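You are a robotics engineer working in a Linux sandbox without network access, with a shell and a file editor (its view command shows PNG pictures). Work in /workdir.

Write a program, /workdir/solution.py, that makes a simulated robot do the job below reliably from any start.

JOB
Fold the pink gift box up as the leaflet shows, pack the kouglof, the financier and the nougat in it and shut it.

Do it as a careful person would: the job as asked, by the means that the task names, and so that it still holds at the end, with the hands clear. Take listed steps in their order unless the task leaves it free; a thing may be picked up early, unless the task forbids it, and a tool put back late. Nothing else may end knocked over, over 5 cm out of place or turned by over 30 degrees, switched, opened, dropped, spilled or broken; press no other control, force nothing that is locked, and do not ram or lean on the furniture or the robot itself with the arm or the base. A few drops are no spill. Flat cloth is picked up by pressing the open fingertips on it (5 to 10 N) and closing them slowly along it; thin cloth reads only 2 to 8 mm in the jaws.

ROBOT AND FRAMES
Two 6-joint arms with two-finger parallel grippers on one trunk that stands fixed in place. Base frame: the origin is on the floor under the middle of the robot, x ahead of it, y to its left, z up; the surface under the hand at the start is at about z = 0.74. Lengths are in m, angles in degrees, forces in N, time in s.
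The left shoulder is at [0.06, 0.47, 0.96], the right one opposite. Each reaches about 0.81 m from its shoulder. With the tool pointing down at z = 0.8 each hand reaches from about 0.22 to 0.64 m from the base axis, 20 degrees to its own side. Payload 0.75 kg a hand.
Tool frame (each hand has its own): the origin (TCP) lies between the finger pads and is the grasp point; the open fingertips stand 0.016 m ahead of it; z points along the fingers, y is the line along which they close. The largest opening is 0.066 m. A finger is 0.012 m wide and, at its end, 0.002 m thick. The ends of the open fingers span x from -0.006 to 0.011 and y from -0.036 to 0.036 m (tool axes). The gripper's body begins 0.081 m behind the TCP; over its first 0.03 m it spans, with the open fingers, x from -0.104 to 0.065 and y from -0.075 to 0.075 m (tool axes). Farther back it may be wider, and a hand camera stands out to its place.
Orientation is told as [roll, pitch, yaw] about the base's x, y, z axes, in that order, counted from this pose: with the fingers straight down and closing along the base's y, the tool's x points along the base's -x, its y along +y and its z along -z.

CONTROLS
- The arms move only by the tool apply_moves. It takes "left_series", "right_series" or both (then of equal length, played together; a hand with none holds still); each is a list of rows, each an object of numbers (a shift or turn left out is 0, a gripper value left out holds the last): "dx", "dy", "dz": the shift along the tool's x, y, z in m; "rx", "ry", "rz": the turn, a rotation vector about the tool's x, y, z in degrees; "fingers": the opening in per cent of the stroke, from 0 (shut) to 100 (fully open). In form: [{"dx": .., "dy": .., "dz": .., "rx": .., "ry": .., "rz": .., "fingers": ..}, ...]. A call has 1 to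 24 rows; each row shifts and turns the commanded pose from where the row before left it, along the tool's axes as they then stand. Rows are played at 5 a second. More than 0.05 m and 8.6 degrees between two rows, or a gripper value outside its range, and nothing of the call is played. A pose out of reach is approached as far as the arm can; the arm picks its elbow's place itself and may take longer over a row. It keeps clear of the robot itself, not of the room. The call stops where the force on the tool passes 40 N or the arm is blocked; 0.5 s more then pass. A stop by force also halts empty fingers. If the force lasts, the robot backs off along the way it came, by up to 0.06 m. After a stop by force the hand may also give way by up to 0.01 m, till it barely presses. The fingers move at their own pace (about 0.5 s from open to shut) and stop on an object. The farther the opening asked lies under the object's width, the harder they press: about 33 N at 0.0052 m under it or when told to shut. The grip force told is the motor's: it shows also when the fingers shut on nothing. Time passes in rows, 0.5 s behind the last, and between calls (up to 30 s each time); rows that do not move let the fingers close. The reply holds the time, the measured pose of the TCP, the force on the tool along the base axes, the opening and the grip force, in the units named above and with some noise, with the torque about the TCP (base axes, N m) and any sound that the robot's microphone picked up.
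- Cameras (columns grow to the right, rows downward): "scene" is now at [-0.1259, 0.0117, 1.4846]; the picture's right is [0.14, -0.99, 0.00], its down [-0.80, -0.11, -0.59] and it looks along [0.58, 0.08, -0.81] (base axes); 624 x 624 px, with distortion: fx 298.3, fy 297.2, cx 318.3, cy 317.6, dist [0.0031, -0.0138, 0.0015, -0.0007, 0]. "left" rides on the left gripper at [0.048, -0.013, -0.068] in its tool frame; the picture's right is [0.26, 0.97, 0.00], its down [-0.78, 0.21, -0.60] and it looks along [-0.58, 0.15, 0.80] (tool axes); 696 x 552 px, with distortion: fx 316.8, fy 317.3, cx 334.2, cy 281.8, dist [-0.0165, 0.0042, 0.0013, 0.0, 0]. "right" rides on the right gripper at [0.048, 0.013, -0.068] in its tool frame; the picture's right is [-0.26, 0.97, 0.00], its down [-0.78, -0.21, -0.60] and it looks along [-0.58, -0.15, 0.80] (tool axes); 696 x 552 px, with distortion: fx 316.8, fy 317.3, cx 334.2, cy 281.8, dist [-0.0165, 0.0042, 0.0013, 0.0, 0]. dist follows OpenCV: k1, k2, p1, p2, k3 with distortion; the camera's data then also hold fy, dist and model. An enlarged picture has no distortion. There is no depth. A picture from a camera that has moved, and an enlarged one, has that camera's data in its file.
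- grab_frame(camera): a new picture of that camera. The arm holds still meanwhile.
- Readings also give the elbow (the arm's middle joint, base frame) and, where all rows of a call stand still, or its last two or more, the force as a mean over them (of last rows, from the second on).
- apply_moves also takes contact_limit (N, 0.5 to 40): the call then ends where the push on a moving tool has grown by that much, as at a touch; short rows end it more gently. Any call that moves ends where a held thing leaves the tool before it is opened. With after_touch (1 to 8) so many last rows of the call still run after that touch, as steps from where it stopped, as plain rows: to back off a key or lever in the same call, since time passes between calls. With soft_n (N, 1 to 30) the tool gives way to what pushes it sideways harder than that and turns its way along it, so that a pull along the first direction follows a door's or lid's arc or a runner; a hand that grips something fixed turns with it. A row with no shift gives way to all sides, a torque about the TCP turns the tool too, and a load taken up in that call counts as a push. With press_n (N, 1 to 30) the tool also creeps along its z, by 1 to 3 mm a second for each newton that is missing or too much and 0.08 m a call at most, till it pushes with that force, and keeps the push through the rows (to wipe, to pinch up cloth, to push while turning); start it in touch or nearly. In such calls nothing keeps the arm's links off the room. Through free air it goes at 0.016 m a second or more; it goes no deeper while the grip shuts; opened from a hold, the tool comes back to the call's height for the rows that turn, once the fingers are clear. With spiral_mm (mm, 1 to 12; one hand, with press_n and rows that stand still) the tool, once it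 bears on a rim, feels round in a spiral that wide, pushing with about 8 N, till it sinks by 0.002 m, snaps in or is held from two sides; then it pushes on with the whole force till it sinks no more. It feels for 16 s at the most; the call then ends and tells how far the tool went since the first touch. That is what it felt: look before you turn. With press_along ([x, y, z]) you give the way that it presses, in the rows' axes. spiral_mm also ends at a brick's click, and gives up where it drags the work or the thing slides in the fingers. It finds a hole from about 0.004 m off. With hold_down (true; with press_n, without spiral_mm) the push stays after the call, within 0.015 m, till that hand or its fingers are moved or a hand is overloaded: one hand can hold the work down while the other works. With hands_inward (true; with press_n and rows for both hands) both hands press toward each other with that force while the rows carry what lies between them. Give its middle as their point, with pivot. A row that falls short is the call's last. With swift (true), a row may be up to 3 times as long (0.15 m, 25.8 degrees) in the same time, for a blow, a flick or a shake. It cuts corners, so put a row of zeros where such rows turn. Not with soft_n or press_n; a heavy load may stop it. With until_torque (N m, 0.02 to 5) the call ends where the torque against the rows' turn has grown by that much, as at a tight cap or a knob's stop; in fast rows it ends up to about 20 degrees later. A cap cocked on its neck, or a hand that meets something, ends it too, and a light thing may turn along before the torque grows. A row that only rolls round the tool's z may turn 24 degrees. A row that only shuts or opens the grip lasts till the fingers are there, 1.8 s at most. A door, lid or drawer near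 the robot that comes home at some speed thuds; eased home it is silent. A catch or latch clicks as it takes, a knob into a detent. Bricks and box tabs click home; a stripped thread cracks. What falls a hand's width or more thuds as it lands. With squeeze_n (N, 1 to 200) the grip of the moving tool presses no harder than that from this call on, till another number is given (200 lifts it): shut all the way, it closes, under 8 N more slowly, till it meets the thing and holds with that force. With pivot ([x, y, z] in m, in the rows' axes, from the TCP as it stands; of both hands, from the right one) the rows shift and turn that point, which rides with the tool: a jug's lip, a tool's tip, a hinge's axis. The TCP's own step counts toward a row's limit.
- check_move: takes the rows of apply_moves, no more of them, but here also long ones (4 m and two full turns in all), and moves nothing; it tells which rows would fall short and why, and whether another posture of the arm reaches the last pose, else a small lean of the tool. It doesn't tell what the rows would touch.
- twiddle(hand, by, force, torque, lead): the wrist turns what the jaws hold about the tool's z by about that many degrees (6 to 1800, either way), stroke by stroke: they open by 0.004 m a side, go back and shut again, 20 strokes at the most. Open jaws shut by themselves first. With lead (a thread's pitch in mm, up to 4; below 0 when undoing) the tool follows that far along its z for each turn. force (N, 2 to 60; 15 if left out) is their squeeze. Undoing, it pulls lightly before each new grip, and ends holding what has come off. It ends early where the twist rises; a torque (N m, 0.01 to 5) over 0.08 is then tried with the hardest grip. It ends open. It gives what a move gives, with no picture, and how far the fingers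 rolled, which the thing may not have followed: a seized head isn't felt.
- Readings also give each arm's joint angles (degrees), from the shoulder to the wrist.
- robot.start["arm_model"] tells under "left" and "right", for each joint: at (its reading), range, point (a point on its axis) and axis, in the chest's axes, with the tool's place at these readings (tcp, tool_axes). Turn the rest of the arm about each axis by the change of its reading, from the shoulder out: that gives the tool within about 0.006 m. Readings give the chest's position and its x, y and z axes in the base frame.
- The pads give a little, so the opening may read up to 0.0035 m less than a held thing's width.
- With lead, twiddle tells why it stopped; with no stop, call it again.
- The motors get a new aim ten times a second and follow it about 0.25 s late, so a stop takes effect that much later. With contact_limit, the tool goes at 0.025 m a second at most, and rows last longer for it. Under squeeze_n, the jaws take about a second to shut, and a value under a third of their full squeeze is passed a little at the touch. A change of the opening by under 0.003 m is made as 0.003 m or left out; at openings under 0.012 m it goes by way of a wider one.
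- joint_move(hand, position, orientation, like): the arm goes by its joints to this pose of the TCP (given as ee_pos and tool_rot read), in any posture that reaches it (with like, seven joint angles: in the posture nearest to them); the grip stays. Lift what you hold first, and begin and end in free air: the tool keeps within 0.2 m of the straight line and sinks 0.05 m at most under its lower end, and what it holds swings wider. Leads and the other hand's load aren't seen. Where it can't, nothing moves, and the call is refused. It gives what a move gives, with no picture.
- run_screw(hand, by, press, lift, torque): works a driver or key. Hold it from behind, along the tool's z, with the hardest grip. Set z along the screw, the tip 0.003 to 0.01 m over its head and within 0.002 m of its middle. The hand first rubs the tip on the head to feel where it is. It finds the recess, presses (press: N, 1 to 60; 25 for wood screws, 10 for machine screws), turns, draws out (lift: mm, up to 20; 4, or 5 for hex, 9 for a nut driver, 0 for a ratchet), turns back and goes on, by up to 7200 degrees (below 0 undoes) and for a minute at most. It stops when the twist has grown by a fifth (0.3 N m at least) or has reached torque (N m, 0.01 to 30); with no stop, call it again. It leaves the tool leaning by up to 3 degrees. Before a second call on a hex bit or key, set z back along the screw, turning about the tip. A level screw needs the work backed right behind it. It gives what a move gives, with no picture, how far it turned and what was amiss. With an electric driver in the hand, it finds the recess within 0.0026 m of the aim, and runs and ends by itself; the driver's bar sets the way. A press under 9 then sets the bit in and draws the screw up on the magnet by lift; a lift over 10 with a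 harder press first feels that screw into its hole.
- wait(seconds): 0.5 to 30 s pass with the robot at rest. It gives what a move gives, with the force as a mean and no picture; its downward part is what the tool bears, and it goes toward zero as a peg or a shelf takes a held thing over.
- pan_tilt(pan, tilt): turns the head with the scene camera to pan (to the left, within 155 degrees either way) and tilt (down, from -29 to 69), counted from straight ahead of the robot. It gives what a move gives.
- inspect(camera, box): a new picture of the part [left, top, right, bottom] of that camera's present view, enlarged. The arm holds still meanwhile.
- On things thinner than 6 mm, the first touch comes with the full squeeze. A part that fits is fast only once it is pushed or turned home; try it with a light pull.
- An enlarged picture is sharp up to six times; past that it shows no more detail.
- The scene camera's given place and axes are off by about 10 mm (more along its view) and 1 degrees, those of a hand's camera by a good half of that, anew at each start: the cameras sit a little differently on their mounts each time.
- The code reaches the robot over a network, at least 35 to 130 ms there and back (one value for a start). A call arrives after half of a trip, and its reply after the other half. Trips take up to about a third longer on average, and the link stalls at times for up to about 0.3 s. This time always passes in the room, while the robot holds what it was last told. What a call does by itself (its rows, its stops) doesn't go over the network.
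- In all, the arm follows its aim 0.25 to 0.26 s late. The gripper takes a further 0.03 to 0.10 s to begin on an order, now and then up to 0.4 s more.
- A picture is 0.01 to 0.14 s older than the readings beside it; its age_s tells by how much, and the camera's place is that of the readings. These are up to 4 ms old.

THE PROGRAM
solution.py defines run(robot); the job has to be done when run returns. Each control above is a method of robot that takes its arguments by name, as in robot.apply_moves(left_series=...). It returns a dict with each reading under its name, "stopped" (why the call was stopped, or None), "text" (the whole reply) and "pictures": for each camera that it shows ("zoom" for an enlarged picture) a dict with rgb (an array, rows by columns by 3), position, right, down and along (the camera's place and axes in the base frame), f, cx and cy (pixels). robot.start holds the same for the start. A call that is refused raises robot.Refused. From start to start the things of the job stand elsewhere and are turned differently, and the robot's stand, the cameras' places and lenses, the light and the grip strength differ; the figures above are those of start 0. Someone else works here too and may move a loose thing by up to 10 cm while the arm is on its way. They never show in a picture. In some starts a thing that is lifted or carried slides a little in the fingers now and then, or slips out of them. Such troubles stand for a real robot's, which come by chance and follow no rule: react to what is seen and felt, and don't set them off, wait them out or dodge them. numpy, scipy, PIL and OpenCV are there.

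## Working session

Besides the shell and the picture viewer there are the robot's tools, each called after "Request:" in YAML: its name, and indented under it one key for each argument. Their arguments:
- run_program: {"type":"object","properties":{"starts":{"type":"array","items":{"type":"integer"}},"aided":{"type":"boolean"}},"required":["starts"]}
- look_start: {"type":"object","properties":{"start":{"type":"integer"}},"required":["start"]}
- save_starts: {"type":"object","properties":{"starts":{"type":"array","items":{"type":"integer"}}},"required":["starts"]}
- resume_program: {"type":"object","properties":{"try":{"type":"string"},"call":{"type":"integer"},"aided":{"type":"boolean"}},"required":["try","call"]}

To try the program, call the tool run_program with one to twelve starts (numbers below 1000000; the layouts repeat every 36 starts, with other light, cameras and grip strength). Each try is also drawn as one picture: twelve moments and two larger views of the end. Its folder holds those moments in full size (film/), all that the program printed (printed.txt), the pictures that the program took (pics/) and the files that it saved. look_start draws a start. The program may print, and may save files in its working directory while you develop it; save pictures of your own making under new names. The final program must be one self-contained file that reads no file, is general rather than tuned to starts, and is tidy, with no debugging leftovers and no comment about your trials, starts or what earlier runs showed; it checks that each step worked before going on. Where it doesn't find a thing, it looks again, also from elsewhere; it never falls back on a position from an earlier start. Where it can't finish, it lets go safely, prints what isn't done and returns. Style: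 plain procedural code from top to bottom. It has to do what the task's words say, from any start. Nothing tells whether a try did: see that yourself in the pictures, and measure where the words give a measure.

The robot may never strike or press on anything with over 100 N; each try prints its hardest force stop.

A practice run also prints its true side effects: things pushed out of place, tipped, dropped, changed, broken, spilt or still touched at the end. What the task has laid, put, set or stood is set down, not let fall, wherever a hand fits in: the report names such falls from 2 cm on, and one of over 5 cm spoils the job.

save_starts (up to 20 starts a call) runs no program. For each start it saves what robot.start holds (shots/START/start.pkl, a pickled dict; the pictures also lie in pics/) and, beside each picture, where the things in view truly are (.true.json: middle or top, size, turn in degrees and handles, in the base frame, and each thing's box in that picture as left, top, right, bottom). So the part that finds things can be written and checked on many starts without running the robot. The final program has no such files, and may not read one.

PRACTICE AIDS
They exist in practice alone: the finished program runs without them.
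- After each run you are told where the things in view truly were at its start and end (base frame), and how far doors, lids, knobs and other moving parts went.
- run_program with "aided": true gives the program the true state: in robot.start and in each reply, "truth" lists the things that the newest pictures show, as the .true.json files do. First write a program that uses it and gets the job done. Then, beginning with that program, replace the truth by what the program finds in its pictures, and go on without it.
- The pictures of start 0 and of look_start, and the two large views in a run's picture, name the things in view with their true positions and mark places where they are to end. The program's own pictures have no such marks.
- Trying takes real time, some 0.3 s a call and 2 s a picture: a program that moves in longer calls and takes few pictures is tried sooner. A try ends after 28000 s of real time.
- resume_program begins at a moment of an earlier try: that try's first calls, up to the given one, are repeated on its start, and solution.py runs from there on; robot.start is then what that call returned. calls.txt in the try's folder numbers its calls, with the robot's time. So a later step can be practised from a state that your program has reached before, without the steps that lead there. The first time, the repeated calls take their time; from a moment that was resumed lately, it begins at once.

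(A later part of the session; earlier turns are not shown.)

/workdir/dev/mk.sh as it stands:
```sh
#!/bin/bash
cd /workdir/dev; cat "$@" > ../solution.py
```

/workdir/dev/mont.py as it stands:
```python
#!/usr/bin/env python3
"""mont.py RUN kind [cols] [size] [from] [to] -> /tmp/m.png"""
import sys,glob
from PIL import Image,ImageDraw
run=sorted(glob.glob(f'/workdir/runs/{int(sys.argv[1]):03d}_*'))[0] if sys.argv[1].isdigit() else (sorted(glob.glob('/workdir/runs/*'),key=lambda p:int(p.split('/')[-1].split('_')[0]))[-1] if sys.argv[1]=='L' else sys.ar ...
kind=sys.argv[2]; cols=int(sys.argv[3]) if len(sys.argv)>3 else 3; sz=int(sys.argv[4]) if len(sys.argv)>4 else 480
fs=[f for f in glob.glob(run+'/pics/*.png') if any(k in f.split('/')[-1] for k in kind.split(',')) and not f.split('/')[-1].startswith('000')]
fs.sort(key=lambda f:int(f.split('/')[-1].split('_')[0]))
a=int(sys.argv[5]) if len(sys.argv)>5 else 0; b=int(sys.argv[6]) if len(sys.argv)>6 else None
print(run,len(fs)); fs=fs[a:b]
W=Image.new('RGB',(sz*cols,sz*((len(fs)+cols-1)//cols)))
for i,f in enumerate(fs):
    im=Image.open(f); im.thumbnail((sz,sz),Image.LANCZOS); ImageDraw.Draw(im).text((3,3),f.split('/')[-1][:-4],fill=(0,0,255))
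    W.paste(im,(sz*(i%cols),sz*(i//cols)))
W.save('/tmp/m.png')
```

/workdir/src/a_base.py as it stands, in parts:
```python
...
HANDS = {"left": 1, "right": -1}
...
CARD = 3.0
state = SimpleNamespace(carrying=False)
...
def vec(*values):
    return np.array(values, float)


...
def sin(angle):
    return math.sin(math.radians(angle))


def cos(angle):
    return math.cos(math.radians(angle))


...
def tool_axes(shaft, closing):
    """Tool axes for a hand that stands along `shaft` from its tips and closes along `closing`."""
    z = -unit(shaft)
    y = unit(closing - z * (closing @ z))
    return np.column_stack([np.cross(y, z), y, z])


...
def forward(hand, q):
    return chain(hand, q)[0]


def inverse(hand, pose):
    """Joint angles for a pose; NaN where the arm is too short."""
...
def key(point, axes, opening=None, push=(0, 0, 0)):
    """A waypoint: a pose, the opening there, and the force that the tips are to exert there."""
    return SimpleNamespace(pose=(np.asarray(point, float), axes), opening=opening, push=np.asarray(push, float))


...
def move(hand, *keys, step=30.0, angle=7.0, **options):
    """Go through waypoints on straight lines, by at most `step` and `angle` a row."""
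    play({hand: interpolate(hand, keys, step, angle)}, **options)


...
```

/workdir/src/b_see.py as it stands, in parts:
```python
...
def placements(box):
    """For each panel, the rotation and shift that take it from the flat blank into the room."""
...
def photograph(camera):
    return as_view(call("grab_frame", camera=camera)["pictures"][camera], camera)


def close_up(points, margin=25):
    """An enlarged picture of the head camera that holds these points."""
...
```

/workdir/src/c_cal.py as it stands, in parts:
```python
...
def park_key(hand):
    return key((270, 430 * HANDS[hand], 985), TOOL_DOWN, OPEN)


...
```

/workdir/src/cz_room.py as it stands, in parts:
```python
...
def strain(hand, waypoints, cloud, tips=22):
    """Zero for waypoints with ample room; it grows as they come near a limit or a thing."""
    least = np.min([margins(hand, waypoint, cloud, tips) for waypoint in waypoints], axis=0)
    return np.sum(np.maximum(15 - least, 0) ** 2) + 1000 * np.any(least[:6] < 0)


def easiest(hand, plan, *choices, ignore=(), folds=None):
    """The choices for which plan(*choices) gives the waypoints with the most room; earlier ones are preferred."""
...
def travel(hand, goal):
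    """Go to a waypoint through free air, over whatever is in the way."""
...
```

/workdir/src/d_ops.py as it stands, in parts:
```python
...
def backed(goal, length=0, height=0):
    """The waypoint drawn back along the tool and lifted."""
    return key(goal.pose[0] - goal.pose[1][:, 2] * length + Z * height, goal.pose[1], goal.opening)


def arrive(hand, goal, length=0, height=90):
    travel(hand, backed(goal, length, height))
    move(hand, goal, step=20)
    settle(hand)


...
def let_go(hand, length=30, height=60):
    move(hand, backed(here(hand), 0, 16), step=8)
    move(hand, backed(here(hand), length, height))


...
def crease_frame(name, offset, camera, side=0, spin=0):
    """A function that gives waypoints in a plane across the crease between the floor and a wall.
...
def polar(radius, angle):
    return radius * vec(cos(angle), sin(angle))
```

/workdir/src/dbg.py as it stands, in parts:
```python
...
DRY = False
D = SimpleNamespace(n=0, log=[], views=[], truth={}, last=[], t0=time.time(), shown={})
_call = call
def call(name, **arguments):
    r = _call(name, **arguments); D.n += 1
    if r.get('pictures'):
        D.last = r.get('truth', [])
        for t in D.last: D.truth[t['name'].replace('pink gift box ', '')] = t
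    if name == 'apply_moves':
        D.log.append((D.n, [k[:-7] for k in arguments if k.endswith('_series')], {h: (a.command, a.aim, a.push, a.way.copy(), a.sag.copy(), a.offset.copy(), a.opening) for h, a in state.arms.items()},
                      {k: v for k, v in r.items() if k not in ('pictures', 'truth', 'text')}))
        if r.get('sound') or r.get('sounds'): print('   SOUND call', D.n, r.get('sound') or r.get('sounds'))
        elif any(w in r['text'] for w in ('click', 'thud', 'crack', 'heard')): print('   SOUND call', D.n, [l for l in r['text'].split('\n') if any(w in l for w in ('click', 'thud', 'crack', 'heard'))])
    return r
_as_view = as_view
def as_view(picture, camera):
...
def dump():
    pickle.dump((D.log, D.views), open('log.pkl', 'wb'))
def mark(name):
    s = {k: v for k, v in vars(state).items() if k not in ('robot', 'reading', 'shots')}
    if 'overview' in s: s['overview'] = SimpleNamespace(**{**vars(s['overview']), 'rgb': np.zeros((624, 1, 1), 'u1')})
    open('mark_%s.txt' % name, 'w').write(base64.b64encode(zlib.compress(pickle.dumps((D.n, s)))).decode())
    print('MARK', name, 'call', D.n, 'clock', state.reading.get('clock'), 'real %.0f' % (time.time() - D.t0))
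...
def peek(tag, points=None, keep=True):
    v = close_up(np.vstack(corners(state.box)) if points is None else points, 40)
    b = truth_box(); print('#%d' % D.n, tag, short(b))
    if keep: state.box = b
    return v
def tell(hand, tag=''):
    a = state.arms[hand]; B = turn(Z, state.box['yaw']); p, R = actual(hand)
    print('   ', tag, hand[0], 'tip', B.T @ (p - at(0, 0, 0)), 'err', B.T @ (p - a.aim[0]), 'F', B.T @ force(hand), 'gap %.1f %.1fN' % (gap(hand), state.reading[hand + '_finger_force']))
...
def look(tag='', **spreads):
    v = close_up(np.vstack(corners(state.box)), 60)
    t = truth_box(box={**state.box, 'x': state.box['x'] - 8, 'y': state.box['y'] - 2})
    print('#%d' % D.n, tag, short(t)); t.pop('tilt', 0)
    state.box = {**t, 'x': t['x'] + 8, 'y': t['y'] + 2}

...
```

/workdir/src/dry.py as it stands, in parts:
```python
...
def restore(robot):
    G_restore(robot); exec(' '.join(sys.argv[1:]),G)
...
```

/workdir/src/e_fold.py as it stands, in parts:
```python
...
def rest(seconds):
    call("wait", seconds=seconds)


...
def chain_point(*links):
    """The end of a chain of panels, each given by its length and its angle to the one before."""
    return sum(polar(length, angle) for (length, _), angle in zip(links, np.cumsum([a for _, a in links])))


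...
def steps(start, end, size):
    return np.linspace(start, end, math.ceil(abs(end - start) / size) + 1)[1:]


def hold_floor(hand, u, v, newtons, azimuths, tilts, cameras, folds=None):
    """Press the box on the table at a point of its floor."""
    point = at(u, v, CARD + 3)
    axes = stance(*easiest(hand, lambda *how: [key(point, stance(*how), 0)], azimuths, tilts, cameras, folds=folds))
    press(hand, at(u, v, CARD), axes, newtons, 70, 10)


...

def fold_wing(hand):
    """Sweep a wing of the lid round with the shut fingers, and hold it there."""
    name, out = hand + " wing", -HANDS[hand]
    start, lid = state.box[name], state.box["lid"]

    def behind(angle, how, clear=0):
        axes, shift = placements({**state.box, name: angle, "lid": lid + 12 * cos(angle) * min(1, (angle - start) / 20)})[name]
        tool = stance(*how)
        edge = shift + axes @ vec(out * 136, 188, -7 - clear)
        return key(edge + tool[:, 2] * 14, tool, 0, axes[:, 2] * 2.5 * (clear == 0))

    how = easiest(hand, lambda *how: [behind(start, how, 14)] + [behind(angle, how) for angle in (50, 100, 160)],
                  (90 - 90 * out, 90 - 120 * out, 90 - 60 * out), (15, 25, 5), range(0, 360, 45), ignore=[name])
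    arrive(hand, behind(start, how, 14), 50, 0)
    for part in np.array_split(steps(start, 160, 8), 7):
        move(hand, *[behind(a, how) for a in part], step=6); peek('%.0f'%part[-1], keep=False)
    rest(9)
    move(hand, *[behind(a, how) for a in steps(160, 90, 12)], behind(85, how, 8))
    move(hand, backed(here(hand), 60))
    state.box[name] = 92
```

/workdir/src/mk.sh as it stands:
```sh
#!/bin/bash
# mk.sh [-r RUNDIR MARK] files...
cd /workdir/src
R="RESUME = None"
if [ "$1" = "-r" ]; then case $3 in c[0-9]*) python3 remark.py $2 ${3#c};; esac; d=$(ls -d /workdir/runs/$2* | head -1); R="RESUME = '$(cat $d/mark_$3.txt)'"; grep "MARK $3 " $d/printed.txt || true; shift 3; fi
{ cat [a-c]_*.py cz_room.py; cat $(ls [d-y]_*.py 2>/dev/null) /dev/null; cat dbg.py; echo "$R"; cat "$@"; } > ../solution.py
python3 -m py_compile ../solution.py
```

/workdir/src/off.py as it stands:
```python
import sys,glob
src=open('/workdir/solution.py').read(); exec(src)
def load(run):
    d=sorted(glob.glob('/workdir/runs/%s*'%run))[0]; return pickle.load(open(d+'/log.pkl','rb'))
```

```bash
cd /workdir/src; python3 - <<'EOF'
s=open('e_fold.py').read()
i=s.index('def fold_wing(hand)')
s=s[:i]+'''def wing_frame(hand, slant, sign):
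    """A function that gives waypoints at a wing's crease, for a hand that slants from that crease by `slant`.

    It takes the front fingertip's place (outward, forward), the angle by which the jaws are turned
    forward about the crease, and the opening.
    """
    out = -HANDS[hand]
    axes, shift = placements(state.box)["lid"]
    origin, outward, upward, ahead = shift + axes @ vec(out * 97.3, 168, CARD / 2), out * axes[:, 0], axes[:, 1], axes[:, 2]

    def waypoint(place, angle, opening, push=(0, 0)):
        along_jaws, across = outward * cos(angle) + ahead * sin(angle), ahead * cos(angle) - outward * sin(angle)
        return key(origin + outward * place[0] + ahead * place[1] - across * opening / 2,
                   tool_axes(along_jaws * sin(slant) + upward * cos(slant), sign * across), opening,
                   outward * push[0] + ahead * push[1])

    return waypoint


def bend_wing(hand):
    """Take a wing of the lid loosely between the fingers and turn it forward."""
    start = state.box[hand + " wing"]

    def plan(*how):
        w = wing_frame(hand, *how)

        def straddled(angle, opening):
            return w(polar(16, angle) + polar(opening / 2, angle + 90), angle, opening)

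        return [straddled(start, 44), *[straddled(angle, 8) for angle in (start, *steps(start, 108, 12))], straddled(75, 8), straddled(62, 30)]

    keys = plan(*easiest(hand, plan, (45, 35, 60), (1, -1), ignore=[hand + " wing"]))
    arrive(hand, keys[0], 60, 0)
    move(hand, *keys[1:6], step=8); peek('half', keep=False)
    move(hand, *keys[6:-2], step=8); peek('full', keep=False)
    rest(2)
    move(hand, *keys[-2:], backed(keys[-1], 60))
    state.box[hand + " wing"] = 55


def pinch_wing(hand):
    """Roll a bent wing over onto the lid and pinch it there, so that it stays folded."""
    def plan(*how):
        w = wing_frame(hand, *how)

        def rolled(angle, reach):
            tip = polar(reach, angle) + polar(1.5, angle - 90) + (4, 0)
            return w(tip, 0, tip[1] + 2.5, polar(3, angle + 90) * (1, 0))

        return [w((58, 26), 0, 28.5), rolled(55, 33), *[rolled(angle, 35) for angle in steps(55, 160, 15)], w((-32, 1), 0, 2)]

    keys = plan(*easiest(hand, plan, (60, 50, 70, 40), (1, -1), ignore=[hand + " wing", "lid"]))
    arrive(hand, keys[0], 40, 0)
    move(hand, *keys[1:5], step=6); peek('half', keep=False)
    move(hand, *keys[5:], step=6, squeeze_n=12); peek('full', keep=False)
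    rest(8); peek('held', keep=False); tell(hand)
    move(hand, *[key(*k.pose, k.opening) for k in keys[-2:1:-1]], backed(keys[2], 60), squeeze_n=200)
    state.box[hand + " wing"] = 98


def bend_flap(hand):
    """Take the lid's flap loosely between the fingers and turn it forward."""
    lid, start = state.box["back"] + state.box["lid"], state.box["flap"]

    def plan(offset, camera, side):
        w = crease_frame("back", offset, camera, side)

        def straddled(leaning, angle, opening):
            return w(vec(0, 57.8) + chain_point((99.7, leaning), (16, angle)), leaning + angle, opening)

        return [straddled(lid, start, 44), straddled(lid, start, 8),
                *[straddled(np.interp(angle, (start, 75), (lid, 42)), angle, 8) for angle in steps(start, 104, 12)],
                straddled(55, 72, 8), straddled(62, 58, 30)]

    keys = plan(*easiest(hand, plan, (-HANDS[hand] * 55,), (0, 180), (0, 15, -15, 30, -30), ignore=["flap", "lid"]))
    arrive(hand, keys[0], 60, 0)
    move(hand, *keys[1:6], step=8); peek('half', keep=False)
    move(hand, *keys[6:-2], step=8); peek('full', keep=False)
    rest(2)
    move(hand, *keys[-2:], backed(keys[-1], 60))
    state.box.update(lid=-28, flap=55)
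'''
open('e_fold.py','w').write(s)
EOF
cat > t16.py <<'EOF'
def run(robot):
    try:
        restore(robot); hand='left'
        bend_wing(hand); look(); mark('bw'); pinch_wing(hand); look(); mark('lwing')
        bend_flap(hand); look(); mark('flap')
    except Trouble as e: print('TROUBLE',e)
    finally: dump()
EOF
./mk.sh -r 064 tray t16.py; BOX=1 python3 dry.py
```

```text
MARK tray call 541 clock 840.6 real 493
   plan l 45 -1 | 
   plan l 70 -1 | 
   plan l -55 180 15 | q5 3 box -7

run:1287 bend_wing:1153 l: tips-left wing -1;
run:1287 bend_wing:1154 l: tips-left wing 4; tips-lid 8;
run:1287 bend_wing:1156 l: tips-left wing 1;
run:1287 pinch_wing:1173 l: tips-left wing -1; tips-lid 1;
run:1287 pinch_wing:1174 l: tips-lid -1; tips-left wing -1; fing-left wing -1; fing-lid 7; tips-flap 7;
run:1287 pinch_wing:1176 l: fing-left wing -1; tips-lid 1; tips-left wing -1;
run:1288 bend_flap:1196 l: tips-flap -1; fing-flap 1; tips-lid 7;
run:1288 bend_flap:1197 l: fing-flap 0; tips-lid -1; tips-flap -1; fing-left wing -1; tips-left wing 7; cam-left wing 4;
run:1288 bend_flap:1199 l: fing-left wing 3; tips-lid -1; tips-flap -1; tips-left wing 6;
```

Request:
resume_program:
  try: "064_start8"
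  call: 541
  aided: true

```text
start 8: the program ran to its end; ended at 900 s after 33 calls; force stops 0; side effects: wj parcel is still touched; wj parcel lid is still touched; wj parcel flap is still touched; picture: runs/065_start8/film.png
truly, at the start (base frame, m): pink gift box middle [0.377, 0.146, 0.741], turned -91.0 degrees; kouglof middle [0.586, -0.151, 0.755], turned 110.0 degrees; pink gift box inside top [0.381, 0.146, 0.743], turned -91.0 degrees; financier middle [0.51, -0.178, 0.753], turned 110.0 degrees; nougat middle [0.435, -0.205, 0.754], turned 110.0 degrees; pink gift box front wall middle [0.297, 0.148, 0.741], turned to 0.0 degrees (shut 90.0, open 0.0); pink gift box right front ear middle [0.295, 0.021, 0.741], turned to -0.0 degrees (shut 90.0, open 0.0); pink gift box back wall middle [0.458, 0.145, 0.741], turned to -0.0 degrees (shut 90.0, open 0.0); pink gift box left front ear middle [0.3, 0.275, 0.741], turned to -0.0 degrees (shut 90.0, open 0.0); pink gift box right outer wall middle [0.374, 0.009, 0.741], turned to -0.0 degrees (shut 90.0, open 0.0); pink gift box right inner wall middle [0.373, -0.055, 0.741], turned to 0.0 degrees (shut 90.0, open 0.0); pink gift box left outer wall middle [0.38, 0.284, 0.741], turned to -0.0 degrees (shut 90.0, open 0.0); pink gift box right wall top middle [0.374, -0.023, 0.741], turned to -0.0 degrees (shut 90.0, open 0.0); pink gift box right back ear middle [0.454, 0.018, 0.741], turned to 0.0 degrees (shut 90.0, open 0.0); pink gift box left wall top middle [0.38, 0.316, 0.741], turned to -0.0 degrees (shut 90.0, open 0.0); pink gift box left back ear middle [0.458, 0.272, 0.741], turned to 0.0 degrees (shut 90.0, open 0.0)
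truly, at the end (base frame, m): pink gift box middle [0.35, 0.127, 0.741], turned -101.0 degrees; kouglof middle [0.586, -0.151, 0.755], turned 110.0 degrees; pink gift box inside top [0.354, 0.127, 0.743], turned -101.0 degrees; financier middle [0.51, -0.178, 0.753], turned 110.0 degrees; pink gift box right inner wall middle [0.331, 0.028, 0.772], turned to 92.8 degrees (shut 90.0, open 0.0); pink gift box right front ear middle [0.302, 0.03, 0.769], turned to 89.4 degrees (shut 90.0, open 0.0); pink gift box tuck flap middle [0.446, 0.109, 0.902], turned to 68.7 degrees (shut 90.0, open 0.0); pink gift box right outer wall middle [0.33, 0.021, 0.771], turned to 89.5 degrees (shut 90.0, open 0.0); pink gift box right wall top middle [0.33, 0.024, 0.8], turned to 86.5 degrees (shut 90.0, open 0.0); pink gift box right back ear middle [0.359, 0.019, 0.77], turned to 89.4 degrees (shut 90.0, open 0.0); pink gift box left lid wing middle [0.433, 0.206, 0.852], turned to 102.7 degrees (shut 90.0, open 0.0); pink gift box front wall middle [0.3, 0.137, 0.77], turned to 89.5 degrees (shut 90.0, open 0.0); pink gift box lid middle [0.431, 0.112, 0.84], turned to -34.5 degrees (shut 90.0, open 0.0); pink gift box back wall middle [0.402, 0.117, 0.771], turned to 88.6 degrees (shut 90.0, open 0.0); pink gift box right lid wing middle [0.409, -0.004, 0.84], turned to -1.1 degrees (shut 90.0, open 0.0); pink gift box left wall top middle [0.37, 0.231, 0.799], turned to 90.5 degrees (shut 90.0, open 0.0)
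truly, parts that move: pink gift box front wall turns from 90 (shut) to 0 (open) degrees: 0 at the start, 0 to 89.5 on the way, 89.5 at the end; pink gift box right front ear turns from 90 (shut) to 0 (open) degrees: -0 at the start, -0 to 89.4 on the way, 89.4 at the end; pink gift box back wall turns from 90 (shut) to 0 (open) degrees: -0 at the start, -0 to 90.5 on the way, 88.6 at the end; pink gift box left front ear turns from 90 (shut) to 0 (open) degrees: -0 at the start, -0 to 89.6 on the way, 89.4 at the end; pink gift box right outer wall turns from 90 (shut) to 0 (open) degrees: -0 at the start, -0 to 89.5 on the way, 89.5 at the end; pink gift box right inner wall turns from 90 (shut) to 0 (open) degrees: 0 at the start, 0 to 92.8 on the way, 92.8 at the end; pink gift box left outer wall turns from 90 (shut) to 0 (open) degrees: -0 at the start, -0 to 90.1 on the way, 89.5 at the end; pink gift box right wall top turns from 90 (shut) to 0 (open) degrees: -0 at the start, -0 to 86.6 on the way, 86.5 at the end
#546 half (349 127 -100.0) front 89, back 90, lid -24, flap 14, lfe 89, lbe 89, lw 34, lo 90, lt 90, li 89, rfe 89, rbe 89, ro 90, rt 86, ri 93
#548 full (349 127 -100.0) lid -26, lw 98
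#551  (349 127 -100.0) lid -25, lw 54
MARK bw call 551 clock 860.8 real 165
#557 half (349 127 -100.0) lw 96
#559 full (349 127 -100.0) lid -27, lw 172
#561 held (349 127 -101.0) 
     l tip [-74.2  80.7 115.5] err [-8.9  4.5  2.9] F [-3.7 -1.7  2.1] gap 5.7 13.8N
#563  (349 127 -101.0) lid -24, lw 103
MARK lwing call 563 clock 885.4 real 234
   plan l -55 180 15 | q5 2 box -8
#568 half (349 127 -101.0) back 89, lid -34, flap 40
#570 full (349 127 -101.0) lid -38, flap 72
#574  (350 127 -101.0) lid -34, flap 69
MARK flap call 574 clock 899.9 real 274
```

```bash
cd /workdir/src; python3 ../dev/mont.py 065 zoom 3 420 8 10; python3 o5.py 065 564 574 left 357,129,-101; cat o5.py
```

```text
/workdir/runs/065_start8 11
564 t888.7 [-75.2 109.  224.8] err [-4.7  2.5  0.5] shaft [-14.9   9.7] F [-0.3 -0.3 -1.9] g 43.5/0
565 t889.9 [-60.5  99.5 171.8] err [-5.5  3.4  4.5] shaft [-14.9   9.4] F [0.4 0.4 1.3] g 43.5/0
566 t890.9 [-55.3  96.6 166.9] err [-0.3  0.4 -0.4] shaft [-15.2   9.8] F [-0.4 -0.3  1.3] g 43.5/0
567 t892.9 [-55.  112.1 150.7] err [ 0.  -0.7  0.3] shaft [-15.  -16.4] F [0.5 2.3 3.1] g 8.8/5
569 t895.0 [-54.1 113.6 145.2] err [0.9 2.6 9.4] shaft [-15.6 -42.5] F [1.2 3.1 3.6] g 8.3/3
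572 t898.9 [-53.6 111.7 144.1] err [ 16.9  51.2 -68.7] shaft [-15.7 -42.1] F [ 0.5 -0.   1.5] g 8.1/2
573 t899.9 [-53.4 112.3 144.7] err [ 17.1  51.8 -68.1] shaft [-15.7 -42.7] F [ 1.1 -0.1  0.8] g 8.4/3
import sys
exec(open('off.py').read())
log,views=load(sys.argv[1]); lo,hi=int(sys.argv[2]),int(sys.argv[3]); h=sys.argv[4]
box=[v for v in views if v[0]<=lo+3][-1][4] if len(sys.argv)<6 else dict(zip(('x','y','yaw'),eval(sys.argv[5])))
B=turn(Z,box['yaw']); o=vec(box['x'],box['y'],TABLE); state.arms={}
for n,hs,arms,r in log:
    if lo<=n<=hi and h in hs:
        state.reading=r; state.arms[h]=SimpleNamespace(offset=arms[h][5]); p,R=actual(h); s=B.T@-R[:,2]
        print(n,'t%.1f'%r['clock'],B.T@(p-o),'err',B.T@(p-arms[h][1][0]),'shaft',np.degrees(np.arcsin(s[:2])),'F',B.T@force(h),'g %.1f/%.0f'%(gap(h),r[h+'_finger_force']))
```

View /tmp/m.png

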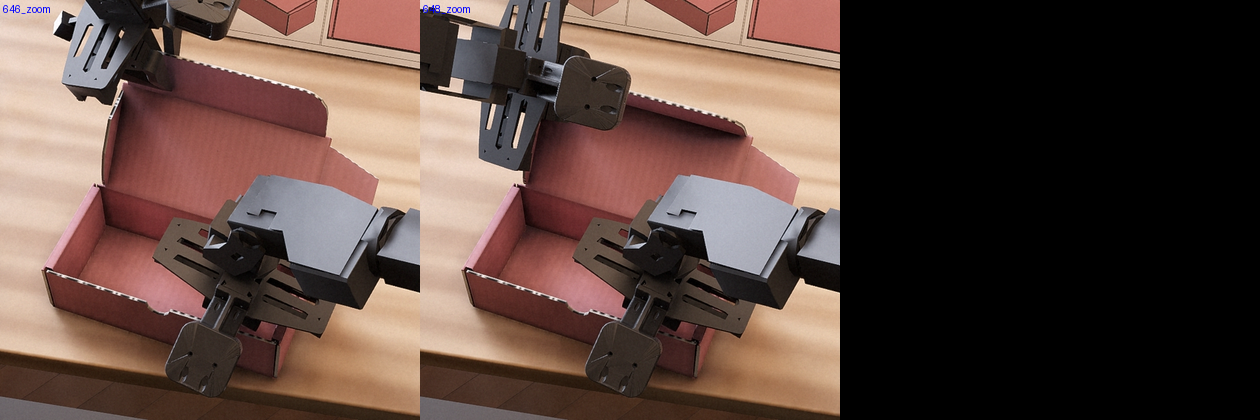

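```bash
cd /workdir/src; python3 - <<'EOF'
exec(open('off.py').read())
log,views=load('065')
for n,hs,arms,r in log:
    if n>=567: print(n,hs,r['clock'],r['stopped'],r['left_joint angles'], inverse('left',arms['left'][0]).round(1), r['left_finger_gap'], arms['left'][6])
EOF
tail -9 ../runs/065_start8/calls.txt
```

```text
567 ['left'] 892.9 None [34.3, 22.4, 0.0, 92.2, 10.2, 46.0, -77.2] [ 34.7  21.3  93.4  10.   45.  -77.6] 0.0088 8.0
569 ['left'] 895.0 None [39.1, 16.1, 0.0, 115.3, -63.2, 6.1, -8.8] [  42.1   18.5  123.7 -149.8   21.2   76.2] 0.0083 8.0
572 ['left'] 898.9 stopped in row 1 (left hand): the held thing left the tool; the commanded pose is now the measured one [39.2, 16.1, 0.0, 115.4, -59.5, 6.1, -12.8] [ 38.    2.  112.2   1.3  33.5 -70.1] 0.0081 30.0
573 ['left', 'right'] 899.9 None [39.3, 16.1, 0.0, 115.7, -71.2, 5.9, -0.9] [ 38.    2.  112.2   1.3  33.5 -70.1] 0.0084 30.0
566 890.9 s apply_moves
567 892.9 s apply_moves
568 893.0 s inspect
569 895.0 s apply_moves
570 895.1 s inspect
571 897.8 s wait
572 898.9 s apply_moves
573 899.9 s apply_moves
574 900.0 s inspect
```

```bash
cd /workdir/src; python3 - <<'EOF'
s=open('cz_room.py').read()
s=s.replace("return np.sum(np.maximum(15 - least, 0) ** 2) + 1000 * np.any(least[:6] < 0)","return np.sum(np.maximum(15 - least, 0) ** 2) + 1000 * np.any(least[:6] < (0, 0, 0, 40, 6, 0))")
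open('cz_room.py','w').write(s)
s=open('e_fold.py').read()
s=s.replace('''(0, 180), (0, 15, -15, 30, -30), ignore=["flap", "lid"]))''','''(0, 180), (0, 15, -15, 30, -30), ignore=LID_PARTS))''')
s=s.replace('''steps(start, 104, 12)''','''steps(start, 108, 12)''')
s=s.replace('''def wing_frame(''','''LID_PARTS = ("lid", "flap", "left wing", "right wing")


def wing_frame(''')
open('e_fold.py','w').write(s)
d=open('dbg.py').read()
d=d.replace("""        if r.get('sound') or r.get('sounds'): print('   SOUND call', D.n, r.get('sound') or r.get('sounds'))
        elif any(w in r['text'] for w in ('click', 'thud', 'crack', 'heard')): print('   SOUND call', D.n, [l for l in r['text'].split('\\n') if any(w in l for w in ('click', 'thud', 'crack', 'heard'))])
""","""        odd = [l for l in r['text'].split('\\n') if l.strip() and l.split(':')[0] not in r and not l.startswith(('left_', 'right_', 'left joints', 'right joints'))]
        odd = [l for l in odd if 'heard' in l or re.sub(r'[-\\d.]+', '', l)[:40] not in D.said]
        D.said |= {re.sub(r'[-\\d.]+', '', l)[:40] for l in odd}
        if odd: print('   TEXT call', D.n, [l[:260] for l in odd])
""").replace("shown={})","shown={}, said=set())")
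open('dbg.py','w').write(d)
EOF
grep -n "TEXT" dbg.py | head -2; cat > t16.py <<'EOF'
def run(robot):
    try:
        restore(robot)
        travel('left',park_key('left')); let_go('right',60,20); travel('right',park_key('right'))
        hold_floor('left',-50,-5,22,(180,-155,-135),(8,14,20),(90,0,-90)); look(); mark('hl')
        hand='right'
        bend_wing(hand); look(); mark('bw'); pinch_wing(hand); look(); mark('rwing')
        bend_flap(hand); look(); mark('flap')
        travel('right',park_key('right')); let_go('left',60,20); travel('left',park_key('left')); look(); mark('open')
        state.overview=photograph('scene'); close_up(np.array([(586,-151,750),(435,-205,750)]),200)
    except Trouble as e: print('TROUBLE',e)
    finally: dump()
EOF
./mk.sh -r 065 lwing t16.py; python3 dry.py
```

```text
20:        if odd: print('   TEXT call', D.n, [l[:260] for l in odd])
MARK lwing call 563 clock 885.4 real 234
   plan l -135 8 90 | box 3
   plan r 45 1 | q1 -30 q2 -200 q3 -208 q4 -35 q5 -204 q6 -28
   plan r 70 1 | 
   plan r 55 0 30 | 

run:1295 bend_wing:1157 r: joint -999 [nan nan nan nan nan nan] [400.  25. 859.];
run:1295 bend_wing:1159 r: joint -999 [nan nan nan nan nan nan] [400.  25. 859.];
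```

```bash
cd /workdir/src; cat lay.py; python3 lay.py; cat fmap.py
```

```text
import json,glob,pickle
exec(open('/workdir/src/chk.py').read())
LAY={}
for s in range(20):
    T={}
    for f in glob.glob('/workdir/shots/%d/pics/*.true.json'%s):
        for t in json.load(open(f))['things']: T[t['name']]=t
    b=T['pink gift box']; f=T['financier']; c=np.array(f['centre'][:2])*1000
    k,n=[np.array(T[x]['centre'][:2])*1000 for x in('kouglof','nougat')]; a=unit(k-n); w=vec(-a[1],a[0])
    LAY[s]=dict(box=(b['centre'][0]*1000,b['centre'][1]*1000,b['yaw']),dish=np.array([c+i*130*a+j*55*w for i,j in((1,1),(1,-1),(-1,-1),(-1,1))]),cakes=[k,c,n],yaw=f['yaw'])
def clear(box,dish):
    P=np.concatenate([np.linspace(p,q,30) for p,q in zip(dish,np.roll(dish,-1,0))]); P=np.c_[P,np.full(len(P),TABLE+1.5)]; pl=placements(box)
    return min(to_panel(P,box,n,pl) for n in PANELS if abs(pl[n][0][2,2])>.9)
if __name__=='__main__':
  for s,L in LAY.items():
    r=[]
    for x,yaw in((385,-90),(340,-90),(385,-105),(325,-64)):
        b={**flat_box(x,0,yaw),'back':0 if yaw==-64 else 90}
        y=300
        while y>0 and clear({**b,'y':y},L['dish'])>15: y-=10
        r.append(y+10)
    print(s,np.round(L['box']),'dish',np.round(L['cakes'][1]),'%4.0f'%L['yaw'],'min y',r,'cake dist',[round(np.linalg.norm(c-(60,-470))) for c in L['cakes']])
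0 [ 347.  216. -121.] dish [ 365. -113.]  116 min y [230, 210, 210, 210] cake dist [544, 470, 398]
1 [319. 148. -77.] dish [ 410. -235.]  110 min y [80, 70, 60, 60] cake dist [500, 422, 345]
2 [326. 110. -89.] dish [ 513. -229.]   97 min y [70, 60, 60, 60] cake dist [588, 513, 438]
3 [305. 180. -99.] dish [462. -85.]  -81 min y [220, 210, 210, 210] cake dist [493, 557, 624]
4 [347. 188. -55.] dish [ 404. -231.]  -92 min y [80, 80, 80, 70] cake dist [358, 419, 485]
5 [388. 157. -80.] dish [ 554. -155.]   98 min y [130, 10, 30, 120] cake dist [659, 586, 514]
6 [376. 142. -71.] dish [ 412. -244.]   97 min y [60, 60, 60, 60] cake dist [492, 418, 348]
7 [ 244.  147. -112.] dish [ 360. -209.]  107 min y [120, 110, 110, 100] cake dist [471, 398, 326]
8 [377. 146. -91.] dish [ 510. -178.]  110 min y [100, 90, 90, 80] cake dist [615, 536, 459]
9 [247. 174. -94.] dish [ 463. -121.]  -92 min y [190, 190, 190, 180] cake dist [478, 533, 594]
10 [218.  32. -80.] dish [ 420. -259.]   64 min y [90, 100, 90, 70] cake dist [466, 417, 379]
11 [318. 246. -98.] dish [ 548. -138.]   14 min y [10, 10, 10, 190] cake dist [568, 590, 622]
12 [285.  36. -77.] dish [ 515. -241.]    7 min y [130, 10, 10, 100] cake dist [488, 509, 541]
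13 [455. 234. -52.] dish [502. -99.]   65 min y [260, 230, 200, 240] cake dist [615, 577, 549]
14 [346. 164. -97.] dish [ 531. -146.]   -2 min y [10, 10, 10, 190] cake dist [529, 572, 623]
15 [313. 247. -62.] dish [439. -88.]  -84 min y [220, 210, 210, 210] cake dist [478, 538, 602]
16 [381. 310. -92.] dish [396. -99.]   70 min y [230, 250, 230, 210] cake dist [536, 501, 476]
17 [ 264.  135. -117.] dish [ 349. -213.]  116 min y [140, 120, 110, 120] cake dist [464, 387, 310]
18 [ 353.  270. -114.] dish [412. -77.]  -97 min y [240, 240, 240, 230] cake dist [486, 528, 578]
19 [ 295.  251. -100.] dish [ 398. -114.]   53 min y [250, 260, 260, 220] cake dist [505, 491, 488]
# feasibility map of ../solution.py's run(): keys recorded in the box frame, moved over (x,y,yaw).  usage: fmap.py xs ys yaws [statements]
import sys,os,traceback
os.chdir('/tmp'); G={'__name__':'sol'}
chk=open('/workdir/src/chk.py').read()
exec(open('/workdir/solution.py').read(),G); exec(chk[chk.index('def block'):],G); globals().update(G)
class R: start={'left_ee_pos':0,'clock':0}
REC=[]
def where():
    f=[x for x in traceback.extract_stack() if x.filename=='<string>']
    return f[1].name if f[1].name not in('move','play','swing') else 'run'
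def rec(h,k):
    a=state.arms[h]; a.aim,a.push=k.pose,k.push; a.opening=a.opening if k.opening is None else k.opening
    B=turn(Z,state.box['yaw']); REC.append((where()+'.'+h[0],h,B.T@(k.pose[0]-at(0,0,0)),B.T@k.pose[1],a.opening))
nop=lambda *a,**k:None
def fmove(h,*ks,**o):
    for k in ks: rec(h,k)
G.update(move=fmove,play=nop,swing=lambda h,k:[rec(h,k)],actual=lambda h:state.arms[h].aim,force=lambda h:-state.arms[h].push,gap=lambda h:state.arms[h].opening,
         lean=lambda h,n,drop=0:fmove(h,key(state.arms[h].aim[0]-Z*drop,state.arms[h].aim[1])),drag=nop,
         call=lambda *a,**k:{'text':'','stopped':None},**{k:nop for k in('look','mark','tell','dump','peek','st','settle','insist','close_up','photograph')})
G['level']=lambda h,w,r:(G['arrive'](h,w((r,0),86,OPEN,1)),(87,0))[1]
G_restore=G['restore']; G['DRY']=True
G['restore']=lambda r:(G_restore(r),exec(' '.join(sys.argv[4:]),G))
G['run'](R)
CL={o:np.vstack([P[::2] for n,P in parts(o).items() if n!='tips']) for o in {round(r[4]/22)*22 for r in REC}}
def score(x,y,yaw):
    B=turn(Z,yaw); worst=(99,'')
    for w,h,p,A,o in REC:
        pose=vec(x,y,TABLE)+B@p,B@A; q=inverse(h,pose)
        if np.isnan(q[0]): return -99,w+':far'
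        m=np.minimum(q-JOINT_LOW,JOINT_HIGH-q); m[4]+=5; m[1]*=2
        P=pose[0]+CL[round(o/22)*22]@pose[1].T
        worst=min(worst,(m.min(),w+':q%d'%(m.argmin()+1)),(np.maximum(P[:,0]-170,P[:,2]-833).min()/2,w+':plat'))
    return worst
for yaw in eval(sys.argv[3]):
    print('yaw',yaw)
    for y in eval(sys.argv[2]):
        print(y,*['%4.0f %-18s'%(lambda s:(s[0],s[1].replace('fold_','').replace('hold_floor','hold')[-18:]))(score(x,y,yaw)) for x in eval(sys.argv[1])])
```

```bash
cd /workdir; ls; ls src; wc -l src/*.py; ls runs 2>/dev/null | tail -5
```

```text
__pycache__
dev
pics
runs
shots
solution.py
src
start0
a_base.py
b_see.py
c_cal.py
chk.py
cz_room.py
d_ops.py
dbg.py
dry.py
e_fold.py
fmap.py
lay.py
mk.sh
o1.py
o2.py
o3.py
o4.py
o5.py
o6.py
off.py
remark.py
t1.py
t10.py
t11.py
t12.py
t13.py
t14.py
t15.py
t16.py
t2.py
t3.py
t4.py
t5.py
t6.py
t7.py
t8.py
t9.py
  299 src/a_base.py
  261 src/b_see.py
  111 src/c_cal.py
   36 src/chk.py
   87 src/cz_room.py
  110 src/d_ops.py
   84 src/dbg.py
   37 src/dry.py
  335 src/e_fold.py
   37 src/fmap.py
   22 src/lay.py
   13 src/o1.py
   27 src/o2.py
   12 src/o3.py
    9 src/o4.py
    9 src/o5.py
    6 src/o6.py
    4 src/off.py
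   16 src/remark.py
   17 src/t1.py
   34 src/t10.py
   20 src/t11.py
   10 src/t12.py
   10 src/t13.py
    7 src/t14.py
   44 src/t15.py
   12 src/t16.py
   39 src/t2.py
   25 src/t3.py
   45 src/t4.py
   35 src/t5.py
   27 src/t6.py
   29 src/t7.py
   17 src/t8.py
   29 src/t9.py
 1915 total
061_start8
062_start8
063_start8
064_start8
065_start8
```

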